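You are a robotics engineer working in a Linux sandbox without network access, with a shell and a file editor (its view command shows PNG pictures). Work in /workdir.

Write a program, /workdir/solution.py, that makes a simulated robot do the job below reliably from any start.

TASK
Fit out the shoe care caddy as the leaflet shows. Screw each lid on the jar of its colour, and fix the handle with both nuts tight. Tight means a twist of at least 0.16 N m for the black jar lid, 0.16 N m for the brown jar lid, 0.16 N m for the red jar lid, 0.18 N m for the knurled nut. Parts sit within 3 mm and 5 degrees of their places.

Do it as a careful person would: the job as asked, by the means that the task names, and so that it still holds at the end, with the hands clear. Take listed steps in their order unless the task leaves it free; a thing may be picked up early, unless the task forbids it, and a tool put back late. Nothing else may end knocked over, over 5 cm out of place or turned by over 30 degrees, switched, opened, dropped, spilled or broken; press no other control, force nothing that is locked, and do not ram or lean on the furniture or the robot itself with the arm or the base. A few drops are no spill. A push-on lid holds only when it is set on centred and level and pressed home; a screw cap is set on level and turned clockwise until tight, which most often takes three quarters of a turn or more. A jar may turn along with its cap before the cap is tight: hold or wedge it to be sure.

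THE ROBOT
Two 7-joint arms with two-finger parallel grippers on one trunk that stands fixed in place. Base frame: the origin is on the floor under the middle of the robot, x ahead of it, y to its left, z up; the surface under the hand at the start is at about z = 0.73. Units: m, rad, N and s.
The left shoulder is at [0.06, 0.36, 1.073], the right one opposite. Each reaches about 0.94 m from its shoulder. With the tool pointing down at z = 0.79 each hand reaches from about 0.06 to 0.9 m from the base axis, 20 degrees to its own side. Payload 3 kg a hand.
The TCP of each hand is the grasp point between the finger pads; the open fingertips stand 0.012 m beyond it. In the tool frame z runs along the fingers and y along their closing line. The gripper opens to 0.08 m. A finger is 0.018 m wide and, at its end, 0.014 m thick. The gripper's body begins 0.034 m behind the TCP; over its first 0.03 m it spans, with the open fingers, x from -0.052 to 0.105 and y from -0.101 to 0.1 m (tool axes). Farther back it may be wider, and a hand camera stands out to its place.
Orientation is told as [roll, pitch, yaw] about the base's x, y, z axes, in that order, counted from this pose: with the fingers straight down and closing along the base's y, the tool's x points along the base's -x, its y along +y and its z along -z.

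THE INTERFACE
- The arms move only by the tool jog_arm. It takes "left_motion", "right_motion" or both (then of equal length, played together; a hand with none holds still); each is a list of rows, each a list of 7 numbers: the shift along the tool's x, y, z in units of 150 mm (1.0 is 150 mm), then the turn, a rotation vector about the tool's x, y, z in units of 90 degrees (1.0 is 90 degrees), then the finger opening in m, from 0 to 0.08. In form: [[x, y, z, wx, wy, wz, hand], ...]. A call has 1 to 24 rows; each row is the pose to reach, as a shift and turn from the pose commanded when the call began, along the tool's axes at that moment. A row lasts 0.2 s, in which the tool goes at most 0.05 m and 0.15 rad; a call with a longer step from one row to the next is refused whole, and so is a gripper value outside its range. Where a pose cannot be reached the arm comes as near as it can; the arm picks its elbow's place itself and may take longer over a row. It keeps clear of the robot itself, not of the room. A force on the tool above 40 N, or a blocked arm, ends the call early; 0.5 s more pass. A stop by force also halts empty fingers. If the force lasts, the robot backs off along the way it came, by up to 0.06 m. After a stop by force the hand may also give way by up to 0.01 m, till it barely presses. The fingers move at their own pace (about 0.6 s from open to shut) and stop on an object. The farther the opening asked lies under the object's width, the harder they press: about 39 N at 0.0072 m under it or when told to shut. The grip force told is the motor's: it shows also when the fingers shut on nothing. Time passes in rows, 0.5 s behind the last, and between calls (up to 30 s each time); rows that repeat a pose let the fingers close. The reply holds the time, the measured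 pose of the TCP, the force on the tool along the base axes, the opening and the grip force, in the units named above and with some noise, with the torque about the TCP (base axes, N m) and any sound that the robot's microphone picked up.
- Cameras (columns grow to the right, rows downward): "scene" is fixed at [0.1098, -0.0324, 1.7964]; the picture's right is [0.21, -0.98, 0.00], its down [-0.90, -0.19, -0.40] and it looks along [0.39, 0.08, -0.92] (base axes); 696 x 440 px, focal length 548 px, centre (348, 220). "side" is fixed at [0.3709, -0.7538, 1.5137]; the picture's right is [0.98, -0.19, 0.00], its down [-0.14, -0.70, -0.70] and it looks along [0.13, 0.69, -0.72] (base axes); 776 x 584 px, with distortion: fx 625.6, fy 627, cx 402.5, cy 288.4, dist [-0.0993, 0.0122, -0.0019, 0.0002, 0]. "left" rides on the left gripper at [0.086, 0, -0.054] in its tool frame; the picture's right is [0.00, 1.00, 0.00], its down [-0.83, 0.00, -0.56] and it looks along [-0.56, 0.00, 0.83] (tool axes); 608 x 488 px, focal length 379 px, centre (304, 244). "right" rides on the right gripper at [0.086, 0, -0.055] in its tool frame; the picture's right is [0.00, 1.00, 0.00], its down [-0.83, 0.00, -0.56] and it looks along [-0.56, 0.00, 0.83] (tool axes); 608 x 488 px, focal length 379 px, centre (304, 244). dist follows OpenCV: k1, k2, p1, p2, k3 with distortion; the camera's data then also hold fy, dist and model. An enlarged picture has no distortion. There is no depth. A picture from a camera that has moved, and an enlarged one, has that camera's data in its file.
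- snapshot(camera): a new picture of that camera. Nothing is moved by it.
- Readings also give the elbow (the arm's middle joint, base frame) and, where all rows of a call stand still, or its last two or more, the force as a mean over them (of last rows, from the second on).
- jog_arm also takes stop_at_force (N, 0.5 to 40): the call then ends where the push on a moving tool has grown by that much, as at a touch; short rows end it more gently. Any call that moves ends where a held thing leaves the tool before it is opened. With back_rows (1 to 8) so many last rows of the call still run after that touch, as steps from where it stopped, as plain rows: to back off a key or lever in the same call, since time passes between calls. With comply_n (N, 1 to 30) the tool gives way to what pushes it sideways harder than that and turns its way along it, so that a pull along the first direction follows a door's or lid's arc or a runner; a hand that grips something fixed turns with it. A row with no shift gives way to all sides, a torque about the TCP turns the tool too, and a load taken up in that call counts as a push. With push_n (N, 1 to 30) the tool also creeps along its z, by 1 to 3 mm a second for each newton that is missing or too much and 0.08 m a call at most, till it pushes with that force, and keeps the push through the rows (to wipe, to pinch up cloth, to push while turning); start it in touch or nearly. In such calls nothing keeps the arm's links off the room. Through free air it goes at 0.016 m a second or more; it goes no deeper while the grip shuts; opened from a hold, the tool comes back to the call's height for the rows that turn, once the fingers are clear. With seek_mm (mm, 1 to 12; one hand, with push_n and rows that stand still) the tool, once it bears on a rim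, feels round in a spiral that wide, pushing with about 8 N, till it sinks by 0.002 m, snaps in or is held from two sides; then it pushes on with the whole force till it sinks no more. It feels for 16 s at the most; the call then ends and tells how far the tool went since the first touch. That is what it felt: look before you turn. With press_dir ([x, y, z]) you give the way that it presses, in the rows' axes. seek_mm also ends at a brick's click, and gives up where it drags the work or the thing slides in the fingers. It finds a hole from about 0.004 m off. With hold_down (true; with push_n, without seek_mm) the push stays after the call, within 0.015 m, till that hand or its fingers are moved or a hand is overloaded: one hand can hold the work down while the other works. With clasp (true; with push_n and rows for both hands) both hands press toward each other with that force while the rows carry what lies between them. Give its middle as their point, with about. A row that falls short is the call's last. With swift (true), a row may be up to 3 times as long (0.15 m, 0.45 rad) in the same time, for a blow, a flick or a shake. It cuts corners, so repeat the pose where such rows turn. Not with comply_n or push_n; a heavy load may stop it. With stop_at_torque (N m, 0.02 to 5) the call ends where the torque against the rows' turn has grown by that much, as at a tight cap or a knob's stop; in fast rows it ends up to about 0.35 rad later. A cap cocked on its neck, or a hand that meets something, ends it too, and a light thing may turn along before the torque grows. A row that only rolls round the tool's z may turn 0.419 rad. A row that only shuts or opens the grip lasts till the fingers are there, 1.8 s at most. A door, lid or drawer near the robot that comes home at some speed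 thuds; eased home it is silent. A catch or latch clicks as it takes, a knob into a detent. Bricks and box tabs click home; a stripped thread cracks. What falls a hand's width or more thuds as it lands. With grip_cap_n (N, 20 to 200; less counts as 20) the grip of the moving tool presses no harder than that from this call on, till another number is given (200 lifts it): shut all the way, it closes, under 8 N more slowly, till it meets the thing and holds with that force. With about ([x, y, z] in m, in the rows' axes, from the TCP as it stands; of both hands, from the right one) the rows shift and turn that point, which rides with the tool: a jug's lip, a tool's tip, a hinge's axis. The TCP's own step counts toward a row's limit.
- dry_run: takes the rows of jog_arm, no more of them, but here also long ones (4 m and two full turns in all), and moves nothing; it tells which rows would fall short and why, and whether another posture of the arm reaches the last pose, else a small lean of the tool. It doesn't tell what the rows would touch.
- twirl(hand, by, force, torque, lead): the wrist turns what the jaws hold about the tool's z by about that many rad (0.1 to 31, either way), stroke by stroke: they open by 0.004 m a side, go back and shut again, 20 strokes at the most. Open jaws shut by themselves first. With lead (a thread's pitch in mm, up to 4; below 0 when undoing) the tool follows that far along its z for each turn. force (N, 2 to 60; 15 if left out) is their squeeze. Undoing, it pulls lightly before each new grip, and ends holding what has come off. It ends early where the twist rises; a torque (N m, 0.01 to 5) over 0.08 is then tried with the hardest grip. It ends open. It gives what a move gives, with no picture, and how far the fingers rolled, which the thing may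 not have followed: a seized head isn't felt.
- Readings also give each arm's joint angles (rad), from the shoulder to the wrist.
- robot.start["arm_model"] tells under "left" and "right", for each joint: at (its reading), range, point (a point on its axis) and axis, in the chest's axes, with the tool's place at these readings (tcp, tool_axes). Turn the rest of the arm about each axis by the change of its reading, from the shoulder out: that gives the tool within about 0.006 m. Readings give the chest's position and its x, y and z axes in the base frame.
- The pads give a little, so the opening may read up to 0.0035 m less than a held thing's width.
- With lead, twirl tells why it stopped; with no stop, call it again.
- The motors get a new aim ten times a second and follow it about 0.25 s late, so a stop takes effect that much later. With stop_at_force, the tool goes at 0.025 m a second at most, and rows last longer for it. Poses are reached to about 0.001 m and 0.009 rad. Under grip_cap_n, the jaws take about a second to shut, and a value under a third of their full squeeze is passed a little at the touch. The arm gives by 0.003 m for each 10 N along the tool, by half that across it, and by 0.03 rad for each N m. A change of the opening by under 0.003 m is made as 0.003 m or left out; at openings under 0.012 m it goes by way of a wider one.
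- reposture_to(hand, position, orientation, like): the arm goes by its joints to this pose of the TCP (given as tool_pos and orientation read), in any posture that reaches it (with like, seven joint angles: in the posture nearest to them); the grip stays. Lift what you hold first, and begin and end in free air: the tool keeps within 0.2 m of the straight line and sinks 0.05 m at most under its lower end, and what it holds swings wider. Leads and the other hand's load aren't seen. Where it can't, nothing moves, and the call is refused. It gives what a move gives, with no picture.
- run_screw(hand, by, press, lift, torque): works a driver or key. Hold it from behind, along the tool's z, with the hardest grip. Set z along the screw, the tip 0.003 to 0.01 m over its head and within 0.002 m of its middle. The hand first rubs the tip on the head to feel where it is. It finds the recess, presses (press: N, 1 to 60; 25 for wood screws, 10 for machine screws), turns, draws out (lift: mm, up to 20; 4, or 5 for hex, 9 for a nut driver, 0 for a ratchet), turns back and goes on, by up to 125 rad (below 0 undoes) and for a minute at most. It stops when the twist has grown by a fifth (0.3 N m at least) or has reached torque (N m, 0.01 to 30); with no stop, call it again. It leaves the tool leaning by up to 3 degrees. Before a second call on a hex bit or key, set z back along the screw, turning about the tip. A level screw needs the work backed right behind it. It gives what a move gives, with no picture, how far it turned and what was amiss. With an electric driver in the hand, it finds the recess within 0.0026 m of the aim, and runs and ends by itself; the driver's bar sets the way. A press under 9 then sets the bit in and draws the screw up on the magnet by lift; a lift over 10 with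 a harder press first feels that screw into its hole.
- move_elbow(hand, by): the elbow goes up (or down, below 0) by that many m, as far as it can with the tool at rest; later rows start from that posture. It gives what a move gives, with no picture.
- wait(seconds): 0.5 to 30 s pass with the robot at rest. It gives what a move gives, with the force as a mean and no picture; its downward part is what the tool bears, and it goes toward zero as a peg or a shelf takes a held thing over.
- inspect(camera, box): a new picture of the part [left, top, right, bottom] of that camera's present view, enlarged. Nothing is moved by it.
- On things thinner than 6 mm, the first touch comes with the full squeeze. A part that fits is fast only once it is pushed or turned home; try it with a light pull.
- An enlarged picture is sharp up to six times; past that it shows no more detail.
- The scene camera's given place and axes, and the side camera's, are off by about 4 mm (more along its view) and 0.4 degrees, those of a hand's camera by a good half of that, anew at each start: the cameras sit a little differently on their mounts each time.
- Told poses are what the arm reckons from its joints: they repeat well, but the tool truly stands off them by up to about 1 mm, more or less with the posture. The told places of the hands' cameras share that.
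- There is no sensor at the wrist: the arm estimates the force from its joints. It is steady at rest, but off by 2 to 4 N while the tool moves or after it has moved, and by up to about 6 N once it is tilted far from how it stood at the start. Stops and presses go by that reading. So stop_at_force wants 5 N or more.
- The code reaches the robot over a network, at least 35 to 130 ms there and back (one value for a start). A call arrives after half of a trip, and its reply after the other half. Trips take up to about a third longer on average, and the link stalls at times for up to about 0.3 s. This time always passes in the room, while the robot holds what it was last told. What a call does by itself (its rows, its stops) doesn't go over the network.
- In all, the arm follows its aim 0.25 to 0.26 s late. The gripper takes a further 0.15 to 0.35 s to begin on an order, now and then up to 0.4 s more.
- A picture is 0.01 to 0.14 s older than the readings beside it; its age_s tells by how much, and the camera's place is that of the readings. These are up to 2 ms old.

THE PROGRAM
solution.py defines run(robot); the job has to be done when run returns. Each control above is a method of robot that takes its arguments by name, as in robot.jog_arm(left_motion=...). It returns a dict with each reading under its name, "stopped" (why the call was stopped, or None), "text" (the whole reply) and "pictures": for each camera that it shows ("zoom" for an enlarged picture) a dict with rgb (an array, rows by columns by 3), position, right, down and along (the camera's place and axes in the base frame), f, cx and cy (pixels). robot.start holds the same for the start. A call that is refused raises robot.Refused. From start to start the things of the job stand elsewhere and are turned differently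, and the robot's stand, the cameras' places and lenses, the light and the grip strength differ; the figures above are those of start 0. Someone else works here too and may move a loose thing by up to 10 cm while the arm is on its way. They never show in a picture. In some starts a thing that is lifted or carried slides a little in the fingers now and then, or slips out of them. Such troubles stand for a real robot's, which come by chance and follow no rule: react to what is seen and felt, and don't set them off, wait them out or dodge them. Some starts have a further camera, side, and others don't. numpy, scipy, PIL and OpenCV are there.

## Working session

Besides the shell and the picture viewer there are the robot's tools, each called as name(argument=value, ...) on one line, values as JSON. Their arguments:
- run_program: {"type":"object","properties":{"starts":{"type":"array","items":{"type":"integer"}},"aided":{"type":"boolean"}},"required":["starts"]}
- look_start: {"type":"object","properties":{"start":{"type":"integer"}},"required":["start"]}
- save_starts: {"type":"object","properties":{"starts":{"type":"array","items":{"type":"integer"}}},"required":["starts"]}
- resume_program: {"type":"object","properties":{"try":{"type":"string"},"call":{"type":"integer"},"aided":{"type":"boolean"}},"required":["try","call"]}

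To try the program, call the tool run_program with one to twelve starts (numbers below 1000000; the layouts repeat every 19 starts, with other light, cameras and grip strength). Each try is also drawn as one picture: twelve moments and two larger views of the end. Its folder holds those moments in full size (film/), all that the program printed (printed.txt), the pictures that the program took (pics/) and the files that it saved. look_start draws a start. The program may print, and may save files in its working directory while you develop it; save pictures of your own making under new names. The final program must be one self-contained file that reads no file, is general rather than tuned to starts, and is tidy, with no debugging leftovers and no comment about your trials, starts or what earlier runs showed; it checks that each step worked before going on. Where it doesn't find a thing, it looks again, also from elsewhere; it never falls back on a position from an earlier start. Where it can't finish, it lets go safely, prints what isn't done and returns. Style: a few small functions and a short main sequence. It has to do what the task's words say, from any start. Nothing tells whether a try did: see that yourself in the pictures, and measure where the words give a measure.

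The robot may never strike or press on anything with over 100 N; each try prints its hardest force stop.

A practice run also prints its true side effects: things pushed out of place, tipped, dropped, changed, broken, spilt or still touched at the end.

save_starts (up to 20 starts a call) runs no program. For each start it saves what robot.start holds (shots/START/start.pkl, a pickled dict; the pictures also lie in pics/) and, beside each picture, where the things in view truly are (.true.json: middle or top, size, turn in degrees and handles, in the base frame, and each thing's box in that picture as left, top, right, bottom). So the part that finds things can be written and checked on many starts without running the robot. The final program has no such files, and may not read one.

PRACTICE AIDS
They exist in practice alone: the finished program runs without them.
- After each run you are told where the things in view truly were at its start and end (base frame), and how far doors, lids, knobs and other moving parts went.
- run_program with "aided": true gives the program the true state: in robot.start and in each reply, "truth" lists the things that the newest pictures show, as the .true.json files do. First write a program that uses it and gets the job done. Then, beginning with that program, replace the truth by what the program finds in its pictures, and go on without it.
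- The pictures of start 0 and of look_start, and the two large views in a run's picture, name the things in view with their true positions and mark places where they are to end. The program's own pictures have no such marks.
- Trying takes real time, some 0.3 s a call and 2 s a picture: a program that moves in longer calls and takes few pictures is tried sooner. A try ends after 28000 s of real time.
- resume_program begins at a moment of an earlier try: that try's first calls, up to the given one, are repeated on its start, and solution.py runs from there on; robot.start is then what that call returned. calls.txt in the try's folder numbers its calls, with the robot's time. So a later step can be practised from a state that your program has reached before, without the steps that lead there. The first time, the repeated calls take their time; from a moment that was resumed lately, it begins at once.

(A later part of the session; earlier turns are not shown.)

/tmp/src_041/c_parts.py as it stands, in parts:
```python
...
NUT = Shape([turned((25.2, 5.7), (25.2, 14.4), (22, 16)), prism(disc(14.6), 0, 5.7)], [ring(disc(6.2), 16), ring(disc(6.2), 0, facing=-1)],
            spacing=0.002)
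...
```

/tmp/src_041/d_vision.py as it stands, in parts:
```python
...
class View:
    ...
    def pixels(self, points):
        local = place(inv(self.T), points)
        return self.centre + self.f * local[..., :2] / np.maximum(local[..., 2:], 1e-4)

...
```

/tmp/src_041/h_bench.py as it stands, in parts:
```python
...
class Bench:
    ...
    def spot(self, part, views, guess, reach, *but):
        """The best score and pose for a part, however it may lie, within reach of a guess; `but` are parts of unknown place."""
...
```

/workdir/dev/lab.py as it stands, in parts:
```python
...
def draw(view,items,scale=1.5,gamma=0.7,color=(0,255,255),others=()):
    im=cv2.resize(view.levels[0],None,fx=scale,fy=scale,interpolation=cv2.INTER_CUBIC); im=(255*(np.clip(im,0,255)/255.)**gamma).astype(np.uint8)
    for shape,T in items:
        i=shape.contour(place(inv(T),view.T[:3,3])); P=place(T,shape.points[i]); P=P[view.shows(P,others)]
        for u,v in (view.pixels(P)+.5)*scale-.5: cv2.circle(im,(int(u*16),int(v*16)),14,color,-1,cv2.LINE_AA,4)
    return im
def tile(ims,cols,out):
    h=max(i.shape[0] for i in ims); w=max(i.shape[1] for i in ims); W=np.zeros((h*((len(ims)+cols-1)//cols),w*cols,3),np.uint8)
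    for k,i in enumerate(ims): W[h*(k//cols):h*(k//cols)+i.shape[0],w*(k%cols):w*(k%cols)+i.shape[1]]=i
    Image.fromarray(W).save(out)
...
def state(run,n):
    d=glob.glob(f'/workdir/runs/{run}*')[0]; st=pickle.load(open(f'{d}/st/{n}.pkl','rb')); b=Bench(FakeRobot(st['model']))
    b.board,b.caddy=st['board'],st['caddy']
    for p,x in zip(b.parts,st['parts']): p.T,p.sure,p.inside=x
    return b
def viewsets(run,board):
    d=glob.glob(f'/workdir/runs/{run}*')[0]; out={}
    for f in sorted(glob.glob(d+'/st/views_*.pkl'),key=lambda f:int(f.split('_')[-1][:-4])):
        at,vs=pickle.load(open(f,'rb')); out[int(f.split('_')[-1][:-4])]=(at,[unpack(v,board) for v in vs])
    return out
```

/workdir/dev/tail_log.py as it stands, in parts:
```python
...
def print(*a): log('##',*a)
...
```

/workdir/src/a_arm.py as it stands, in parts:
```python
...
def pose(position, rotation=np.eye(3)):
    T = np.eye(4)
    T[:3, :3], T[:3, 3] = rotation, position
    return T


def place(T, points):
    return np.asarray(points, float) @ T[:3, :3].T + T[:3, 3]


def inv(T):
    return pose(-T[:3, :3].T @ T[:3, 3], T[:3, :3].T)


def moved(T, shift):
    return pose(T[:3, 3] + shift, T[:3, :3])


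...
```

```bash
cd /workdir; grep -n "##\|STATE\|^==" runs/041_start122/log.txt | tail -20; n=$(grep -n "STATE .* nut" runs/041_start122/log.txt | tail -1 | cut -d: -f1); sed -n "$n,\$p" runs/041_start122/log.txt | grep -v "jog_a\|repos\|look \|   fit" | cut -c1-200 | head -80; grep -n "locate nut" runs/041_start122/log.txt | head -3
```

```text
957:## dauber block: 0.4 mm and 0.2 degrees off its place
958:STATE 627 black dauber
959:== black dauber left insert cost=1.6 hold=0.00 w=0.022 take [-180. -225.   84.  -27.    4. 2069.] put [  37.  119.  102.    0.   -2. 2884.] 1s
1012:## black dauber: 1.6 mm and 0.0 degrees off its place
1013:STATE 655 brown dauber
1014:== brown dauber left insert cost=1.8 hold=0.00 w=0.022 take [-180. -280.   84.  -12.  -12.  188.] put [  37.   85.  103.    3.    1. 1050.] 1s
1064:## brown dauber: 1.1 mm and 0.0 degrees off its place
1065:STATE 680 red dauber
1066:== red dauber left insert cost=2.0 hold=0.00 w=0.022 take [-180. -335.   84.  -10.   -4.  445.] put [  37.   52.  103.    3.   -1. 1309.] 3s
1116:## red dauber: 1.2 mm and 0.0 degrees off its place
1167:STATE 720 handle
1168:== handle right insert cost=1.7 hold=0.00 w=0.026 take [-182.   -0.   15.    8.    5. 1572.] put [   2.   -0.  131.    0.    3. 1574.] 0s
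1209:## handle: 1.4 mm and 0.4 degrees off its place
1210:STATE 749 nut
1211:== nut left insert cost=1.7 hold=0.00 w=0.025 take [ -85.  182.   17.    5.   18. 3064.] put [    2.   143.   156.    -3.    -4. -2876.] 1s
1290:## nut: 0.9 mm and 0.0 degrees off its place
1291:STATE 792 nut
1537:## the nut is not to be seen
1788:## the nut is not to be seen
1791:## Stopping: the nut could not be fitted. Not done: nut.
STATE 792 nut
  locate nut 0.40 [-233.  369.   -4.] [0.16 0.13 0.98] 8s
  spot nut guess [1. 2.] reach 1.00 but [] -> 0.55 [-230.  369.    1.] [ 0.97 -0.23  0.03] 27s
  locate nut 0.41 [-233.  369.   -0.] [0.15 0.29 0.94] 6s
  spot nut guess [-230.  369.] reach 0.07 but [] -> 0.58 [-230.  370.    1.] [-0.99  0.15  0.06] 20s
  locate nut 0.24 [-222.  353.   -5.] [-0.05 -0.05  1.  ] 6s
  spot nut guess [1. 2.] reach 1.00 but [] -> 0.34 [181. -83.   3.] [-0.47 -0.58  0.66] 27s
  locate nut 0.37 [-227.  370.   -4.] [-0.41  0.07  0.91] 5s
  spot nut guess [1. 2.] reach 1.00 but [] -> 0.47 [204. 342.  -6.] [-0.32 -0.54 -0.78] 16s
  locate nut 0.17 [213. 315.  -2.] [-0.02  0.02  1.  ] 3s
  spot nut guess [204. 342.] reach 0.07 but [] -> 0.55 [220. 345.  27.] [ 0.73 -0.2  -0.65] 15s
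  locate nut 0.18 [356.  93.  -3.] [ 0.   -0.09  1.  ] 4s
  spot nut guess [1. 2.] reach 1.00 but [] -> 0.00 [1. 2. 8.] [0. 0. 1.] 8s
  locate nut 0.24 [  78. -509.    7.] [0.06 0.05 1.  ] 5s
  spot nut guess [1. 2.] reach 1.00 but [] -> 0.00 [1. 2. 8.] [0. 0. 1.] 10s
  locate nut 0.22 [270. 137.  11.] [ 0.09 -0.04  1.  ] 5s
  spot nut guess [1. 2.] reach 1.00 but [] -> 0.46 [196. 412.   5.] [-0.04 -1.   -0.03] 19s
  locate nut 0.18 [226. 375.  17.] [ 0.1  -0.09  0.99] 2s
  spot nut guess [196. 412.] reach 0.07 but [] -> 0.56 [218. 347.  30.] [-0.69  0.25 -0.68] 14s
  locate nut 0.21 [289.  33.  18.] [-0.   -0.12  0.99] 5s
  spot nut guess [1. 2.] reach 1.00 but [] -> 0.35 [ 174. -259.    2.] [-0.88 -0.06 -0.48] 19s
  locate nut 0.19 [  63. -433.    9.] [-0.1   0.15  0.98] 3s
  spot nut guess [1. 2.] reach 1.00 but [] -> 0.45 [ -87. -254.   27.] [ 0.73 -0.66 -0.17] 15s
## the nut is not to be seen
  locate nut 0.41 [-233.  368.   -4.] [0.13 0.16 0.98] 6s
  spot nut guess [-0.  1.] reach 1.00 but [] -> 0.54 [-230.  369.    1.] [ 0.95 -0.31  0.06] 21s
  locate nut 0.41 [-234.  369.    0.] [0.16 0.33 0.93] 5s
  spot nut guess [-230.  369.] reach 0.07 but [] -> 0.56 [-229.  370.    1.] [-0.28  0.96  0.  ] 18s
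  locate nut 0.27 [-221.  350.   -4.] [-0.07 -0.09  0.99] 5s
  spot nut guess [-0.  1.] reach 1.00 but [] -> 0.33 [185. -59.   2.] [ 0.87 -0.08 -0.48] 22s
  locate nut 0.38 [-227.  370.   -1.] [ 0.36 -0.25  0.9 ] 7s
  spot nut guess [-0.  1.] reach 1.00 but [] -> 0.47 [195. 360.   0.] [ 0.44 -0.6   0.66] 19s
  locate nut 0.18 [226. 373.  17.] [ 0.1  -0.04  0.99] 3s
  spot nut guess [195. 360.] reach 0.07 but [] -> 0.54 [218. 344.  28.] [-0.67  0.34 -0.66] 15s
  locate nut 0.18 [292.  34.  17.] [-0.16 -0.18  0.97] 4s
  spot nut guess [-0.  1.] reach 1.00 but [] -> 0.00 [-0.  1.  8.] [-0.  0.  1.] 9s
  locate nut 0.27 [  77. -514.   11.] [-0.09  0.01  1.  ] 4s
  spot nut guess [-0.  1.] reach 1.00 but [] -> 0.43 [ -96. -253.   24.] [ 0.77  0.61 -0.19] 20s
  locate nut 0.22 [270. 136.  12.] [0.08 0.05 1.  ] 4s
  spot nut guess [-0.  1.] reach 1.00 but [] -> 0.47 [197. 358.  -2.] [-0.75  0.48  0.46] 19s
  locate nut 0.16 [212. 316.  -1.] [-0.03 -0.02  1.  ] 3s
  spot nut guess [197. 358.] reach 0.07 but [] -> 0.53 [220. 345.  27.] [ 0.71  0.07 -0.7 ] 15s
  locate nut 0.23 [275.  93.  15.] [-0.02  0.06  1.  ] 5s
  spot nut guess [-0.  1.] reach 1.00 but [] -> 0.36 [ 174. -227.    2.] [ 0.25  0.83 -0.5 ] 20s
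  locate nut 0.18 [286.  32.  18.] [-0.02 -0.32  0.95] 5s
  spot nut guess [-0.  1.] reach 1.00 but [] -> 0.00 [-0.  1.  8.] [-0.  0.  1.] 10s
## the nut is not to be seen
## Stopping: the nut could not be fitted. Not done: nut.
96:  locate nut 0.77 [-85. 182.   8.] [0.   0.01 1.  ] 1s
97:  locate nut 0.31 [-227.  370.   -5.] [-0.17  0.07  0.98] 5s
1324:  locate nut 0.40 [-233.  369.   -4.] [0.16 0.13 0.98] 8s
```

View /workdir/runs/041_start122/film.png

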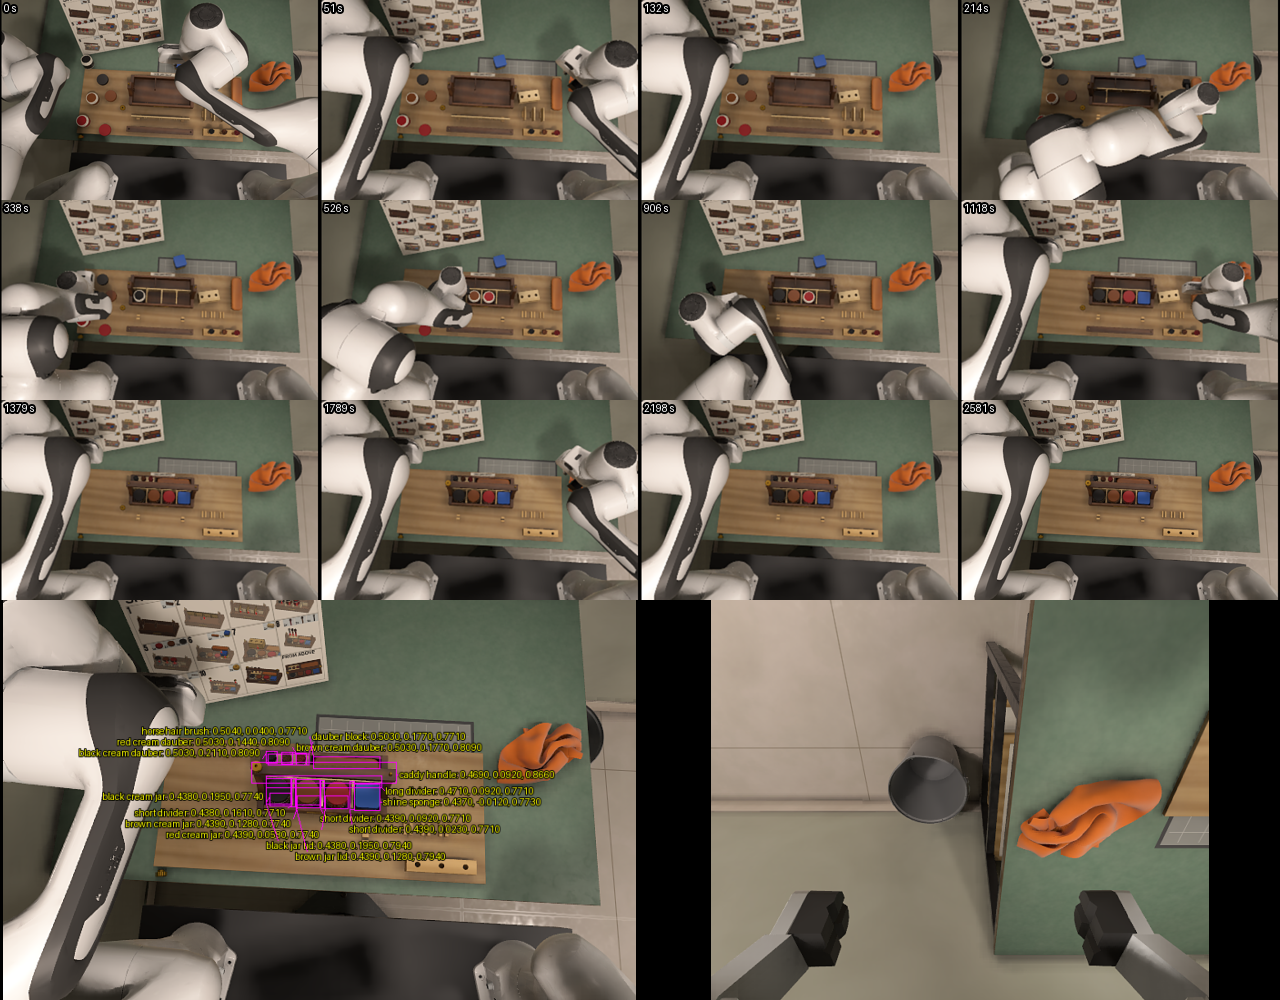

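```bash
cd /workdir; cat src/f_find.py
```

```text
# ---------------------------------------------------------------- finding things

def likeness(tints, tint):
    return np.exp(-np.sum((tints - np.float32(tint)) ** 2, -1) / (2 * 0.25 ** 2))


def grain(image):
    """For each pixel a vector as long as its squared contrast, at twice the angle of its gradient from the first axis."""
    image = np.log(np.maximum(image, 0) + 15)
    first_axis, second_axis = cv2.Sobel(image, -1, 0, 1), cv2.Sobel(image, -1, 1, 0)
    return np.sum(first_axis ** 2 - second_axis ** 2, 2), 2 * np.sum(first_axis * second_axis, 2)


class Sweep:
    """What the views agree on in space: level grids, one over the other, of edges in eight directions and of tints."""
    CELL, LAYER = 0.003, 0.0055

    def __init__(self, views, low, high):
        self.views, self.low, self.layers = views, np.array(low), []
        self.size = np.ceil((np.array(high) - low)[:2] / self.CELL).astype(int)
        self.grid = np.dstack([*np.mgrid[:2 * self.size[0], :2 * self.size[1]] - 0.5, np.zeros(2 * self.size)]) * self.CELL / 2 + low

    def layer(self, points):
        total, count = np.zeros((8 + len(TINTS), *self.size), np.float32), 0.3
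        for view in self.views:
            coarse = points[4::8, 4::8]
            seen = view.shows(coarse.reshape(-1, 3)).reshape(coarse.shape[:2]).astype(np.float32)
            if seen.any():
                seen, tints = cv2.resize(cv2.erode(seen, None), self.size[::-1]), view.tints(points[::2, ::2])
                total += seen * np.array([*self.directions(view, points), *(likeness(tints, tint) for tint in TINTS.values())])
                count = count + seen
        return total / np.maximum(count, 2.3)

    def volume(self, count):
        """The lowest layers, so many of them."""
        self.layers += [self.layer(self.grid + UP * k * self.LAYER) for k in range(len(self.layers), count)]
        return np.stack(self.layers[:count], 1)

    @staticmethod
    def directions(view, points):
        a, b = grain(view.sample(view.pixels(points)))
        power = np.hypot(a, b) + 1e-6
        strength = power / (power + 0.12) * np.sqrt(power / cv2.dilate(power, np.ones((3, 3))))
        maps = [strength * np.maximum(-(a * np.cos(angle) + b * np.sin(angle)) / power, 0) ** 2 for angle in np.arange(8, dtype=np.float32) * np.pi / 4]
        maps = np.array([cv2.dilate(one, np.ones((4, 4)))[1::2, 1::2] for one in maps])
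        return maps - maps.mean(0)

    def votes(self, shape, yaws, tint):
        """For an upright shape turned by each yaw, the cells that speak for it: their grid, layer, x and y, from under its middle."""
        index = shape.contour(shape.middle + UP)
        index = index[np.abs(shape.tangents[index, 2]) < 0.6]
        index = index[np.linspace(0, len(index) - 1, 60).astype(int)]
        points, tangents = np.vstack([shape.points[index], np.repeat(shape.crown, 2 * bool(tint), 0)]), shape.tangents[index]
        for yaw in yaws:
            T = resting(shape, turn(UP * yaw))
            grids = np.round((np.arctan2(tangents[:, 1], tangents[:, 0]) + yaw) * 8 / np.pi) % 8
            grids = np.r_[grids, [8 + list(TINTS.values()).index(tint) for _ in points[len(index):]]]
            yield T, np.c_[grids, np.round(place(T, points) / [self.CELL, self.CELL, self.LAYER])[:, [2, 0, 1]]].astype(int)

    def search(self, shape, yaws, floors, tint=None):
        """Poses, best first, for an upright shape turned by one of the yaws and standing on one of the lowest layers."""
        rim, (width, length) = int(shape.radius / self.CELL) + 2, self.size
        volume = np.pad(self.volume(floors + 1 + int(shape.high[2] / self.LAYER)), ((0, 0), (0, 1), (rim, rim), (rim, rim)))
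        best, which, poses = np.full((floors, *self.size), -99.0, np.float32), np.zeros((floors, *self.size), int), []
        for T, votes in self.votes(shape, yaws, tint):
            score = np.zeros_like(best)
            for grid, z, x, y in votes + [0, 0, rim, rim]:
                score += volume[grid, z:z + floors, x:x + width, y:y + length]
            which[score > best], best = len(poses), np.maximum(best, score)
            poses.append(T)
        peaks = np.argwhere(best == maximum_filter(best, 5))
        return [moved(poses[which[z, x, y]], self.low + [x * self.CELL, y * self.CELL, z * self.LAYER])
                for z, x, y in peaks[np.argsort(-best[tuple(peaks.T)])[:150]]]


def resting(shape, R):
    """The pose at which a shape so turned rests on the origin."""
    return pose([*-(R @ shape.middle)[:2], -(shape.cloud @ R[2]).min()], R)


def raised(direction):
    """The least turn that makes a direction point up."""
    return turn(unit(np.cross(direction, UP) + [1e-9, 0, 0]) * np.arccos(np.clip(direction[2], -1, 1)))


def spacing(shape, T, others):
    """How far a shape at this pose stays from the nearest of the others, up to 0.01 m; below 0, how deep it enters."""
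    def gap(one, other, M):
        return -0.01 if other.gap(place(M, one.core), 0.001) < 0 else other.gap(place(M, one.cloud), 0.01)

    return min([0.01] + [min(gap(shape, other, inv(S) @ T), gap(other, shape, inv(T) @ S)) for other, S in others
                         if np.linalg.norm(place(S, other.middle) - place(T, shape.middle)) < other.radius + shape.radius + 0.01])


def nearest(views, point, others):
    """The views that show a place best."""
    views = [view for view in views if view.shows(point[None] + UP * 0.01, others[:1])[0]]
    return sorted(views, key=lambda view: np.linalg.norm(view.T[:3, 3] - point))[:10]


def judge(part, guess, views, others):
    """How well edges and colour bear out the part near a guess (0 to 1; less if tilted or in few views), and its pose."""
    views = nearest(views, place(guess, part.shape.middle), others)
    T, share = fit(part.shape, guess, views, 0.005, (0.01, 0.25), others) if len(views) > 1 else (guess, 0.0)
    share, crown = share * min(0.6 + 0.1 * len(views), 1), place(T, part.shape.crown)
    facing = [view for view in views if part.shape in (LID, DAUBER) or unit(view.T[:3, 3] - crown[0]) @ T[:3, 2] > 0.4]
    tints = [view.tints(crown[seen]) for view in facing for seen in [view.shows(crown, others)] if seen.any()]
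    if part.tint and tints and part.tint != max(TINTS.values(), key=lambda tint: likeness(np.median(np.vstack(tints), 0), tint)):
        share *= 0.55
    return 0.0 if spacing(part.shape, T, others) < -0.003 else share - min(3 * (1 - T[2, 2]), 0.03), T


def climb(part, best, views, others):
    """Better a judged pose that is nearly right by trying it turned this way and that."""
    before = 0.3
    while before + 0.02 < best[0] < 0.65:
        before, T = best
        swings = 0.35 * np.array([[0, 0, 0], [1, 0, 0], [-1, 0, 0], [0, 1, 0], [0, -1, 0]])
        best = max([best] + [judge(part, about(place(T, part.shape.middle), swing) @ T, views, others) for swing in swings], key=first)
    if part.shape is LONG and best[0] > 0.4:
        T = levelled(best[1], part.shape.middle) if tilt(best[1]) < 0.2 else best[1]
        flips = [T @ about(0.022 * UP, np.pi * axis) for axis in np.vstack([np.zeros(3), np.eye(3)])]
        best = max([judge(part, T @ pose([x, 0, 0]), views, others) for T in flips for x in (-0.004, 0, 0.004)
                    if T[2, 2] > -0.9], key=first)
    return best


def locate(part, sweep, others):
    """The best score and pose for a part that stands about upright."""
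    yaws = np.linspace(0, 2 * np.pi / part.sides, int(np.ceil(2 * np.pi * part.shape.radius / 0.008 / part.sides)), endpoint=False)
    guesses = (T for T in sweep.search(part.shape, yaws, 3, part.tint) if spacing(part.shape, T, others) > -0.006)
    judged = [(0.0, None)]
    for guess in itertools.islice(guesses, 40 if part.shape is SHORT else 12):
        judged.append(judge(part, guess, sweep.views, others))
        if judged[-1][0] > 0.68:
            return climb(part, judged[-1], sweep.views, others)
    return max((climb(part, best, sweep.views, others) for best in sorted(judged, key=first)[-3:]), key=first)


# ---------------------------------------------------------------- finding what has fallen

def strokes(image):
    """How strong an edge runs through each pixel, for eight directions."""
    a, b = grain(image)
    power, direction = np.sqrt(np.hypot(a, b)), np.round(np.arctan2(-b, a) * 4 / np.pi) % 8
    return np.array([power * (direction == k) for k in range(8)])


def widened(maps, size):
    """Let each direction's map reach to its neighbours, in the picture and in direction."""
    maps = np.maximum(maps, np.maximum(np.roll(maps, 1, 0), np.roll(maps, -1, 0)))
    return np.array([cv2.dilate(one, np.ones((size, size))) for one in maps])


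def expected(view, things):
    """The strokes that the view's former self, the known things and the fingers account for."""
    old = np.zeros((8, *view.size[::-1]), np.float32)
    if view.former:
        corners = place(view.T, 0.12 * np.array([[-1, -1, 3], [1, -1, 3], [1, 1, 3], [-1, 1, 3]]))
        warp = cv2.getPerspectiveTransform(*(np.float32(one.pixels(corners)) for one in (view.former, view)))
        old = strokes(cv2.warpPerspective(view.former.levels[0], warp, view.size.tolist(), borderMode=cv2.BORDER_REPLICATE))
    for k, (shape, T) in enumerate(things):
        index = shape.contour(place(inv(T), view.T[:3, 3]))
        index = index[view.shows(place(T, shape.points[index]), things[:k] + things[k + 1:])]
        for a, b in zip(*(view.pixels(place(T, shape.points[index] + way * shape.tangents[index])) for way in (-0.002, 0.002))):
            cv2.line(old[round(np.arctan2(*(b - a)[::-1]) * 8 / np.pi) % 8], *np.round([a, b]).astype(int).tolist(), 9)
    shape, T = view.screens[0]
    for solid, layer in itertools.product(shape.solids, old):
        cv2.fillConvexPoly(layer, cv2.convexHull(view.pixels(place(T, solid.corners)).round().astype(np.int32)), 9)
    return old


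def news(view, things):
    """For eight directions, how many pixels it is to the nearest sharp edge that was not to be expected."""
    now = strokes(view.levels[0])
    power = now.max(0)
    fresh = now > 0.12 + 1.5 * widened(expected(view, things), 5)
    fresh &= (power > 0.8 * cv2.dilate(power, np.ones((3, 3)))) & (power > 1.5 * cv2.GaussianBlur(power, (0, 0), 3))
    _, labels, stats, _ = cv2.connectedComponentsWithStats(np.uint8(fresh.any(0)))
    maps = np.array([cv2.distanceTransform(1 - one, cv2.DIST_L2, 3) for one in widened(np.uint8(fresh & (stats[labels, 4] > 8)), 1)])
    maps = np.minimum(maps, 99) + np.maximum(4 - np.roll(maps, 4, 0), 0)
    return np.pad(maps[:, 1:-1, 1:-1], ((0, 0), (1, 1), (1, 1)), constant_values=99)


def agreement(shape, R, middles, views, maps, blur):
    """For many turns and places at once, how much of the shape's outline lies within `blur` metres of new edges."""
    index = np.linspace(0, len(shape.points) - 1, min(int(0.4 / blur), len(shape.points))).astype(int)
    total, count = 0, 0
    for view, distances in zip(views, maps):
        M, pixels = np.float32(view.T[:3, :3].T @ R), view.pixels(middles)
        points, tangents, one, other = (M @ np.float32(rows[index].T) for rows in (shape.points - shape.middle, shape.tangents, shape.one, shape.other))
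        points += np.float32(place(inv(view.T), middles))[:, :, None]
        one, other = np.sum(one * points, 1) < 0, np.sum(other * points, 1) < 0
        depth = np.maximum(points[:, 2], 0.1)
        rays = points[:, :2] / depth[:, None]
        along = tangents[:, :2] - rays * tangents[:, 2:]
        x, y = (np.clip(view.centre[k] + 0.5 + view.f * rays[:, k], 0, view.size[k] - 1).astype(int) for k in (0, 1))
        away = distances[np.round(np.arctan2(along[:, 1], along[:, 0]) * (8 / np.pi)).astype(int) % 8, y, x] * depth / view.f
        weight = ((one != other) + 0.5 * (one & other & shape.sharp[index])) * np.hypot(along[:, 0], along[:, 1])
        total += np.sum(weight * np.maximum(1 - away / blur, 0), 1) / (np.sum(weight, 1) + 0.03 * len(index))
        count += np.all((pixels > 0) & (pixels < view.size), 1)
    return total / np.maximum(count, 0.7 * len(views))


def sightings(views, maps, centre, reach, random):
    """Points in space, within reach of a point of the board, that lie on new edges in most views."""
    points, nearest_edges = [], [distances.min(0) for distances in maps]
    for view, distances in zip(views, nearest_edges):
        pixels = np.repeat(np.argwhere(distances < 1)[:, ::-1], 4, 0)
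        rays = np.c_[(pixels - view.centre) / view.f, np.ones(len(pixels))] @ view.T[:3, :3].T
        points.append(view.T[:3, 3] + rays * (centre[2] + random.uniform(-0.011, 0.11, (len(rays), 1)) - view.T[2, 3]) / rays[:, 2:])
    points = np.vstack(points)
    points = points[np.linalg.norm((points - centre)[:, :2], axis=1) < reach]
    near = sum(np.exp(-distances[tuple(np.clip(view.pixels(points), 0, view.size - 1).round().astype(int).T[::-1])] / 2)
               for view, distances in zip(views, nearest_edges))
    return points[np.argsort(-near)[:2000]]


def hunt(shape, views, maps, centre, reach):
    """Poses of every kind that put a shape on the new edges, best first: random ones, bettered by trial."""
    random, half = np.random.default_rng(), shape.high - shape.middle
    points = sightings(views, maps, centre, reach, random)
    if len(points) < 50:
        return []
    R = Rotation.random(20000, random).as_matrix()
    middles = random.choice(points, len(R)) - np.einsum("nij,nj->ni", R, random.choice(shape.points - shape.middle, len(R)))

    def rate(R, middles, blur):
        lowest = middles[:, 2] - (R[:, 2] @ (shape.middle - shape.cloud[::9]).T).max(1) - centre[2]
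        return agreement(shape, R, middles, views, maps, blur) * (lowest > -0.013 - blur) * (lowest < 0.1)

    for count, blur, rounds in ((2000, 0.012, 15), (700, 0.006, 40), (200, 0.003, 70)):
        scores = rate(R, middles, blur)
        R, middles, scores = (rows[np.argsort(-scores)[:count]] for rows in (R, middles, scores))
        for _ in range(rounds):
            steps = blur * random.uniform(0.1, 0.7, (count, 1)) * random.normal(size=(2, count, 3))
            tried = R @ Rotation.from_rotvec(steps[0] / np.sqrt(half @ half - half ** 2)).as_matrix(), middles + 0.7 * steps[1]
            trial = rate(*tried, blur)
            better = trial > scores
            R[better], middles[better], scores[better] = tried[0][better], tried[1][better], trial[better]
    return [pose(middles[k] - R[k] @ shape.middle, R[k]) for k in np.argsort(-scores)]


def distinct(part, guesses):
    """The poses that differ from all before them."""
    kept = []
    for T in guesses:
        marks = np.array([place(T @ S, [part.shape.low, part.shape.middle, part.shape.high]) for S in part.turns])
        if all(np.abs(marks - other).max((1, 2)).min() > 0.008 for other in kept):
            kept.append(marks[0])
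            yield T


def turn_over(part, best, views, others):
    """Try a judged pose on the part's other sides too; of those that score much alike, take the one that explains most edges."""
    count = 8 if part.sides > 4 else 4
    swings = [turn(UP * 2 * np.pi * k / count) @ [angle, 0, 0] for k in range(count) for angle in np.arange(2, count + 1, 2) * np.pi / count]
    judged = [best] + [judge(part, best[1] @ about(part.shape.middle, swing), views, others) for swing in swings]
    alike = [(score, T) for score, T in judged if score > max(judged, key=first)[0] - 0.06]
    return max(alike, key=lambda one: (one[0] - 0.4) * sum(len(part.shape.contour(place(inv(one[1]), view.T[:3, 3]))) for view in views))
```

```bash
cd /workdir; sed -n 1322,1350p runs/041_start122/log.txt | cut -c1-170; ls runs/041_start122/st | grep views | tr '\n' ' '; cat dev/lab.py; cat dev/pics.py
```

```text
 #823 look left
   fit CADDY n=10 r=2 share=0.75 [-0.4  0.1  0.3 -2.6  1.7 -1.2]
  locate nut 0.40 [-233.  369.   -4.] [0.16 0.13 0.98] 8s
  spot nut guess [1. 2.] reach 1.00 but [] -> 0.55 [-230.  369.    1.] [ 0.97 -0.23  0.03] 27s
 #824 repos l t=1675 [269.5 437.1 969.7] [0.   0.25 1.1 ] F [ 0 -2 -1] op=79.9  
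 #825 jog_a l t=1676 [268.2 435.8 950.2] [0.   0.25 1.1 ] F [ 0 -2  0] op=79.9  
 #826 look left
 #827 repos l t=1678 [321.  429.7 970.2] [ 0.   0.5 -0. ] F [-1 -1  0] op=79.9  
 #828 jog_a l t=1679 [320.3 428.5 949.5] [0.  0.5 0. ] F [ 0 -1  2] op=79.9  
 #829 look left
 #830 repos l t=1681 [274.2 429.4 970.5] [-0.    0.25  0.  ] F [ 0 -2  0] op=79.9  
 #831 jog_a l t=1682 [274.3 429.5 949.9] [-0.    0.24  0.  ] F [ 0 -1  0] op=79.9  
 #832 look left
 #833 repos l t=1685 [298.  345.9 970.1] [-0.   0.7 -1.2] F [-2  2  0] op=79.9  
 #834 jog_a l t=1686 [298.6 345.3 949.8] [ 0.01  0.7  -1.2 ] F [-1  0  0] op=79.9  
 #835 look left
 #836 repos l t=1690 [288.  467.9 991.9] [ 0.   0.1 -2.1] F [-2 -1  0] op=79.9  
 #837 jog_a l t=1691 [288.9 467.9 991.9] [ 0.   0.1 -2.1] F [-1  0  0] op=79.9  
 #838 look left
   fit CADDY n=5 r=2 share=0.83 [ 1.4  0.6 -0.4 -1.3 -1.   1.6]
  locate nut 0.41 [-233.  369.   -0.] [0.15 0.29 0.94] 6s
  spot nut guess [-230.  369.] reach 0.07 but [] -> 0.58 [-230.  370.    1.] [-0.99  0.15  0.06] 20s
 #839 jog_a l t=1712 [288.8 467.9 991.9] [ 0.   0.1 -2.1] F [-1 -1  0] op=79.9  
 #840 repos l t=1718 [ 420.4  340.5 1249.9] [ 0. -0.  0.] F [-2 -1  0] op=79.9  
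 #841 jog_a l t=1719 [ 418.   339.5 1249.9] [ 0.   -0.   -0.01] F [-1 -1  0] op=79.9  
 #842 jog_a r t=1720 [ 330.6 -660.  1119.5] [-0.   -0.   -0.01] F [-2 -1  1] op=79.9  
 #843 repos r t=1724 [437.3 135.8 969.8] [-0.  -0.  -1.1] F [ 0 -3  1] op=79.9  
 #844 jog_a r t=1725 [435.9 135.3 970. ] [-0.   -0.   -1.11] F [-1 -1  0] op=79.9  
 #845 look right
views_1004.pkl views_1040.pkl views_1055.pkl views_1089.pkl views_1107.pkl views_1122.pkl views_1137.pkl views_1155.pkl views_1173.pkl views_1188.pkl views_1203.pkl views_1221.pkl views_22.pkl views_37.pkl views_472.pkl views_55.pkl views_70.pkl views_720.pkl views_823.pkl views_838.pkl views_872.pkl views_890.pkl views_905.pkl views_920.pkl views_938.pkl views_956.pkl views_971.pkl views_986.pkl import glob, json, pickle, os, sys, time
from PIL import Image
for _f in sorted(glob.glob('/workdir/src/*.py')): exec(compile(open(_f).read(),_f,'exec'))
np.set_printoptions(precision=4,suppress=True,linewidth=170)
def loadpic(path):
    path=path[:-4] if path.endswith('.png') else path
    c=json.load(open(path+'.json')); c['rgb']=np.array(Image.open(path+'.png').convert('RGB')); return c
def survey(s):
    d=glob.glob(f'/workdir/runs/0*_start{s}/survey.pkl')
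    if not d: return None
    log=pickle.load(open(d[0],'rb'))
    for l in log: l[2]['rgb']=cv2.imdecode(l[2]['rgb'],1)
    return log
def draw(view,items,scale=1.5,gamma=0.7,color=(0,255,255),others=()):
    im=cv2.resize(view.levels[0],None,fx=scale,fy=scale,interpolation=cv2.INTER_CUBIC); im=(255*(np.clip(im,0,255)/255.)**gamma).astype(np.uint8)
    for shape,T in items:
        i=shape.contour(place(inv(T),view.T[:3,3])); P=place(T,shape.points[i]); P=P[view.shows(P,others)]
        for u,v in (view.pixels(P)+.5)*scale-.5: cv2.circle(im,(int(u*16),int(v*16)),14,color,-1,cv2.LINE_AA,4)
    return im
def tile(ims,cols,out):
    h=max(i.shape[0] for i in ims); w=max(i.shape[1] for i in ims); W=np.zeros((h*((len(ims)+cols-1)//cols),w*cols,3),np.uint8)
    for k,i in enumerate(ims): W[h*(k//cols):h*(k//cols)+i.shape[0],w*(k%cols):w*(k%cols)+i.shape[1]]=i
    Image.fromarray(W).save(out)
def calibrated(s):
    """views of a survey with corrections, caddy pose, truth"""
    f=f'/workdir/dev/cache_{s}.pkl'; log=survey(s)
    if not log: return None
    if not os.path.exists(f):
        ld=[t for t in log[0][-1] if t['name']=='long divider'][0]['centre']; out={}
        for side in ('right','left'):
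            vs=[View(l[2],screens=[(fingers(80),l[3])]) for l in log if l[0]==side and l[1]=='caddy']
            T,sh=fit(CADDY,pose([ld[0]+.127,ld[1],.741]),vs,.003,(.01,.01,.004,.004,.004,.03),mount=(.002,.004)); assert sh>.75
            out[side]=(inv(vs[0].told)@vs[0].T,T)
        pickle.dump(out,open(f,'wb'))
    out=pickle.load(open(f,'rb')); vs=[]
    for l in log:
        v=View(l[2],out[l[0]][0],[(fingers(80),l[3])]); v.side,v.tag=l[0],l[1]; vs.append(v)
    return vs,out['right'][1],log[0][-1]
def unpack(d,board):
    v=View.__new__(View); v.told,v.T,v.f,v.centre,v.wood=d['told'],d['T'],d['f'],d['centre'],d['wood']
    im=cv2.imdecode(d['jpg'],1).astype(np.float32); v.levels=[im]; v.size=np.array(im.shape[1::-1]); v.former=None
    v.screens=[(fingers(abs(d['op'])),d['fing']),(RACKS,board)]; return v
class FakeRobot:
    def __init__(s,model):
        s.start=pickle.load(open('/workdir/shots/0/start.pkl','rb')); s.start['arm_model']=model
def state(run,n):
    d=glob.glob(f'/workdir/runs/{run}*')[0]; st=pickle.load(open(f'{d}/st/{n}.pkl','rb')); b=Bench(FakeRobot(st['model']))
    b.board,b.caddy=st['board'],st['caddy']
    for p,x in zip(b.parts,st['parts']): p.T,p.sure,p.inside=x
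    return b
def viewsets(run,board):
    d=glob.glob(f'/workdir/runs/{run}*')[0]; out={}
    for f in sorted(glob.glob(d+'/st/views_*.pkl'),key=lambda f:int(f.split('_')[-1][:-4])):
        at,vs=pickle.load(open(f,'rb')); out[int(f.split('_')[-1][:-4])]=(at,[unpack(v,board) for v in vs])
    return out
import sys,glob,re,numpy as np,cv2
from PIL import Image
# usage: pics.py RUN cols scale call...  (pictures of the given snapshot calls, by log numbering)
run=glob.glob(f'/workdir/runs/{sys.argv[1]}*')[0]; cols=int(sys.argv[2]); sc=float(sys.argv[3])
looks=[int(m.group(1)) for l in open(run+'/log.txt') for m in [re.match(r' #(\d+) look',l)] if m]
files=sorted(glob.glob(run+'/pics/*.png'),key=lambda f:int(f.split('/')[-1].split('_')[0]))[-len(looks):]
ims=[]
for c in sys.argv[4:]:
    f=files[looks.index(int(c))]; im=np.array(Image.open(f).convert('RGB')); im=(255*(im/255.)**0.7).astype(np.uint8)
    im=cv2.resize(im,None,fx=sc,fy=sc,interpolation=cv2.INTER_AREA if sc<1 else cv2.INTER_CUBIC); cv2.putText(im,c,(5,20),0,0.6,(255,255,0),2); ims.append(im)
h,w=ims[0].shape[:2]; W=np.zeros((h*((len(ims)+cols-1)//cols),w*cols,3),np.uint8)
for k,i in enumerate(ims): W[h*(k//cols):h*(k//cols)+h,w*(k%cols):w*(k%cols)+w]=i
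Image.fromarray(W).save('/tmp/p.png')
```

```bash
cd /workdir/dev; export PYTHONPATH=.:$PYTHONPATH OMP_NUM_THREADS=1; cat > t_n122.py <<'E'
from lab import *
b=state('041_start122',838); VS=viewsets('041_start122',b.board); vs=VS[838][1]
nut=b.parts[-1]; P=place(b.board,[-.230,.370,.001])
guess=moved(pose(P),-NUT.middle)
t=time.time(); s,T=b.spot(nut,vs,guess,0.07); print(s,T[:3,2],place(inv(b.board)@T,NUT.middle),time.time()-t)
ims=[]
for row in (0,1):
  for v in vs:
    u=v.pixels(P).round().astype(int); im=draw(v,[(NUT,T)] if row else [],scale=4); x,y=u*4
    ims.append(im[max(y-140,0):y+140,max(x-140,0):x+140])
tile(ims,5,'/tmp/p.png')
E
python3 t_n122.py
```

```text
0.4613447391514508 [ 0.9873  0.1293 -0.0925] [-0.2345  0.3694  0.0007] 19.154911994934082
```

View /tmp/p.png

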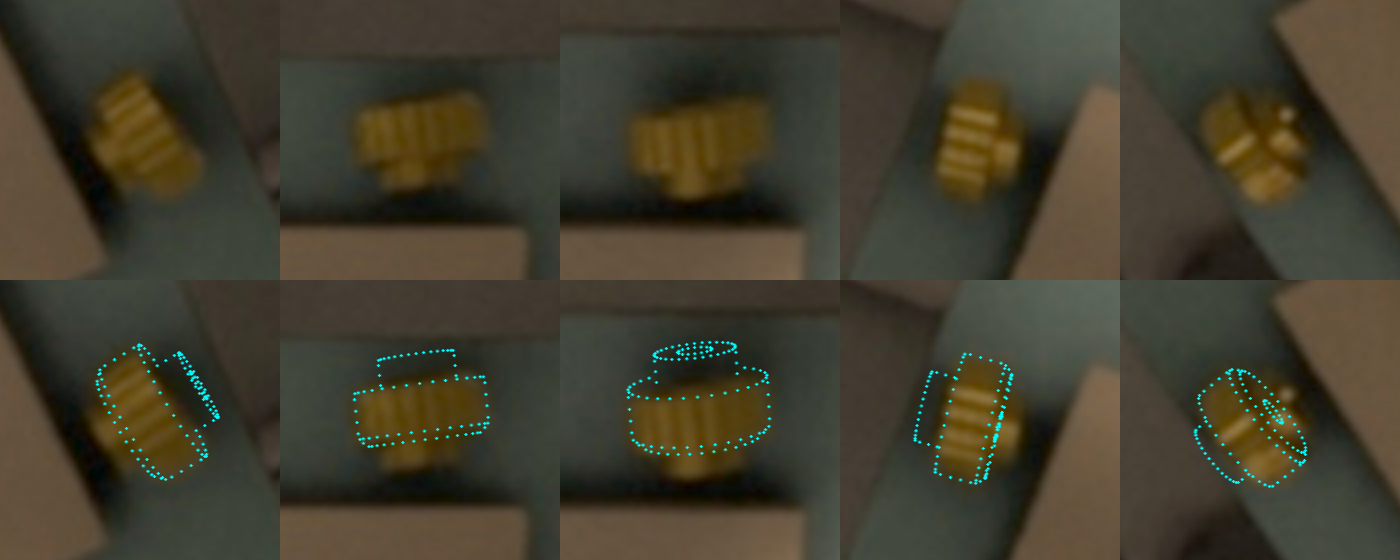

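```bash
cd /workdir; ls runs | awk -F_start '{ if ($2%19==8) print $0}'; for r in $(ls runs | awk -F_start '{ if ($2%19==8) print $0}'); do echo $r; grep -h "locate nut\|spot nut\|##.*nut\|Stopping\|== nut" runs/$r/log.txt 2>/dev/null | cut -c1-170 | head -12; done; echo; grep -H "locate nut" runs/03[579]*/log.txt runs/041*/log.txt | awk '{print}' | awk -F: '{c[$1]++; if (c[$1]<=2) print}' | cut -c6-110
```

```text
006_start8
009_start8
010_start8
035_start103
036_start103
041_start122
006_start8
009_start8
010_start8
035_start103
  locate nut 0.80 [-85. 182.   8.] [ 0.01 -0.01  1.  ] 1s
  locate nut 0.45 [-234.  366.   -4.] [0.09 0.58 0.81] 7s
  locate nut 0.38 [-227.  370.    4.] [ 0.33 -0.3   0.9 ] 3s
  spot nut guess [-234.  366.] reach 0.06 but [] -> 0.66 [-230.  367.    0.] [ 0.82 -0.57 -0.  ] 13s
== nut left insert cost=1.9 hold=0.00 w=0.025 take [  -85.   182.    18.    -5.    15. -1320.] put [   -0.   144.   156.     0.    -0. -2880.] 1s
## the nut is not where it should be
  locate nut 0.13 [ 52. 174.   0.] [ 0.09 -0.01  1.  ] 3s
  spot nut guess [ -1. 145.] reach 0.07 but [] -> 0.00 [ -1. 145. 151.] [ 0. -0.  1.] 10s
  locate nut 0.82 [-143.  124.    8.] [ 0.02 -0.    1.  ] 6s
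  spot nut guess [ -1. 145.] reach 1.00 but [] -> 0.93 [-143.  124.    8.] [-0.   -0.01  1.  ] 28s
  locate nut 0.75 [-143.  124.    8.] [ 0.04 -0.03  1.  ] 0s
  spot nut guess [-143.  124.] reach 0.07 but [] -> 0.76 [-143.  124.    8.] [-0.02  0.03  1.  ] 12s
036_start103
## nut: 0.4 mm and 0.2 degrees off its place
  locate nut 0.45 [-233.  367.   -2.] [0.07 0.24 0.97] 4s
  spot nut guess [-230.  367.] reach 0.07 but [] -> 0.61 [-230.  368.    1.] [ 0.91 -0.41  0.06] 17s
  locate nut 0.46 [-233.  368.   -4.] [-0.19  0.08  0.98] 8s
  spot nut guess [-230.  367.] reach 1.00 but [] -> 0.63 [-231.  368.   -0.] [ 0.49 -0.87  0.05] 25s
  locate nut 0.44 [-234.  367.   -3.] [0.09 0.29 0.95] 4s
  spot nut guess [-231.  368.] reach 0.07 but [] -> 0.62 [-230.  368.    2.] [ 0.98 -0.18  0.02] 20s
== nut left pass cost=8.8 hold=1.43 w=0.025 take [ -230.   369.    13.  -418.  -298. -2997.] put False 19s
## the nut did not get there: stopped in row 1 (left hand): the arm was blocked (arm near the robot's body); the commanded pose is now the measured one
  locate nut 0.45 [-234.  364.   -1.] [0.12 0.3  0.95] 4s
  spot nut guess [-223.  372.] reach 0.07 but [] -> 0.62 [-230.  365.    1.] [-0.82 -0.57  0.02] 19s
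  locate nut 0.46 [-233.  366.   -5.] [-0.    0.23  0.97] 8s
041_start122
  locate nut 0.77 [-85. 182.   8.] [0.   0.01 1.  ] 1s
  locate nut 0.31 [-227.  370.   -5.] [-0.17  0.07  0.98] 5s
== nut left insert cost=1.7 hold=0.00 w=0.025 take [ -85.  182.   17.    5.   18. 3064.] put [    2.   143.   156.    -3.    -4. -2876.] 1s
## nut: 0.9 mm and 0.0 degrees off its place
  locate nut 0.40 [-233.  369.   -4.] [0.16 0.13 0.98] 8s
  spot nut guess [1. 2.] reach 1.00 but [] -> 0.55 [-230.  369.    1.] [ 0.97 -0.23  0.03] 27s
  locate nut 0.41 [-233.  369.   -0.] [0.15 0.29 0.94] 6s
  spot nut guess [-230.  369.] reach 0.07 but [] -> 0.58 [-230.  370.    1.] [-0.99  0.15  0.06] 20s
  locate nut 0.24 [-222.  353.   -5.] [-0.05 -0.05  1.  ] 6s
  spot nut guess [1. 2.] reach 1.00 but [] -> 0.34 [181. -83.   3.] [-0.47 -0.58  0.66] 27s
  locate nut 0.37 [-227.  370.   -4.] [-0.41  0.07  0.91] 5s
  spot nut guess [1. 2.] reach 1.00 but [] -> 0.47 [204. 342.  -6.] [-0.32 -0.54 -0.78] 16s

035_start101/log.txt:  locate nut 0.75 [-139.  169.    8.] [0.01 0.01 1.  ] 1s
035_start101/log.txt:  locate nut 0.71 [-213.  304.    7.] [-0.02  0.    1.  ] 0s
035_start102/log.txt:  locate nut 0.73 [-103.  181.    7.] [0.   0.01 1.  ] 1s
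035_start102/log.txt:  locate nut 0.77 [-88. 340.   7.] [0.01 0.02 1.  ] 0s
035_start103/log.txt:  locate nut 0.80 [-85. 182.   8.] [ 0.01 -0.01  1.  ] 1s
035_start103/log.txt:  locate nut 0.45 [-234.  366.   -4.] [0.09 0.58 0.81] 7s
035_start104/log.txt:  locate nut 0.77 [-101.  248.    7.] [-0.01  0.01  1.  ] 0s
035_start104/log.txt:  locate nut 0.77 [-185.  373.    7.] [-0.    0.01  1.  ] 0s
037_start105/log.txt:  locate nut 0.71 [-189.  230.    8.] [-0.01  0.02  1.  ] 0s
037_start105/log.txt:  locate nut 0.69 [-179.  363.    8.] [0.   0.02 1.  ] 0s
037_start106/log.txt:  locate nut 0.67 [-187.  287.    9.] [0.03 0.06 1.  ] 6s
037_start106/log.txt:  locate nut 0.63 [-200.  379.    7.] [-0.   -0.04  1.  ] 4s
037_start107/log.txt:  locate nut 0.83 [-155.  188.    7.] [-0.01  0.02  1.  ] 0s
037_start107/log.txt:  locate nut 0.48 [-226.  293.   -3.] [0.   0.05 1.  ] 4s
037_start108/log.txt:  locate nut 0.84 [-212.  338.    7.] [-0.02  0.01  1.  ] 0s
037_start108/log.txt:  locate nut 0.74 [-125.  164.    7.] [-0.01  0.    1.  ] 0s
039_start109/log.txt:  locate nut 0.78 [-188.  376.    8.] [-0.    0.02  1.  ] 1s
039_start109/log.txt:  locate nut 0.80 [-124.  180.    8.] [-0.01  0.    1.  ] 1s
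039_start110/log.txt:  locate nut 0.74 [133. 274.  -3.] [0.01 0.01 1.  ] 1s
039_start110/log.txt:  locate nut 0.66 [-224.  337.   -1.] [-0.38  0.04  0.92] 6s
039_start111/log.txt:  locate nut 0.69 [-191.  229.    6.] [-0.01  0.01  1.  ] 0s
039_start111/log.txt:  locate nut 0.67 [-194.  365.    7.] [-0.04 -0.02  1.  ] 4s
039_start112/log.txt:  locate nut 0.78 [-212.  242.    7.] [-0.02  0.01  1.  ] 1s
039_start112/log.txt:  locate nut 0.75 [-21. 294.   7.] [-0.01 -0.    1.  ] 1s
039_start113/log.txt:  locate nut 0.70 [-190.  230.    8.] [-0.    0.03  1.  ] 0s
039_start113/log.txt:  locate nut 0.43 [-232.  343.   -2.] [0.64 0.06 0.76] 9s
039_start114/log.txt:  locate nut 0.79 [ 12. 187.   8.] [ 0.01 -0.01  1.  ] 1s
039_start114/log.txt:  locate nut 0.48 [-225.  307.   -2.] [ 0.04 -0.09  1.  ] 7s
039_start115/log.txt:  locate nut 0.75 [-212.  259.    8.] [-0.02  0.01  1.  ] 1s
039_start115/log.txt:  locate nut 0.68 [-225.  371.    1.] [-0.71 -0.29  0.64] 9s
039_start116/log.txt:  locate nut 0.83 [-156.  263.    7.] [-0.    0.02  1.  ] 0s
039_start116/log.txt:  locate nut 0.52 [-221.  407.   -1.] [ 0.22 -0.62  0.76] 7s
041_start117/log.txt:  locate nut 0.78 [-114.  308.    7.] [0.01 0.02 1.  ] 0s
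041_start117/log.txt:  locate nut 0.68 [139. 201.  -3.] [0.01 0.02 1.  ] 1s
041_start118/log.txt:  locate nut 0.73 [-209.  192.    8.] [0.   0.02 1.  ] 1s
041_start118/log.txt:  locate nut 0.74 [-179.  373.    8.] [0.02 0.03 1.  ] 0s
041_start119/log.txt:  locate nut 0.76 [-159.  186.    7.] [-0.03 -0.03  1.  ] 1s
041_start119/log.txt:  locate nut 0.72 [-184.  313.    7.] [-0.03  0.    1.  ] 1s
041_start120/log.txt:  locate nut 0.76 [-139.  169.    8.] [0.   0.01 1.  ] 1s
041_start120/log.txt:  locate nut 0.76 [-213.  304.    8.] [0.04 0.04 1.  ] 1s
041_start121/log.txt:  locate nut 0.72 [-88. 340.   8.] [-0. -0.  1.] 1s
041_start121/log.txt:  locate nut 0.65 [-103.  181.    7.] [-0.    0.01  1.  ] 5s
041_start122/log.txt:  locate nut 0.77 [-85. 182.   8.] [0.   0.01 1.  ] 1s
041_start122/log.txt:  locate nut 0.31 [-227.  370.   -5.] [-0.17  0.07  0.98] 5s
```

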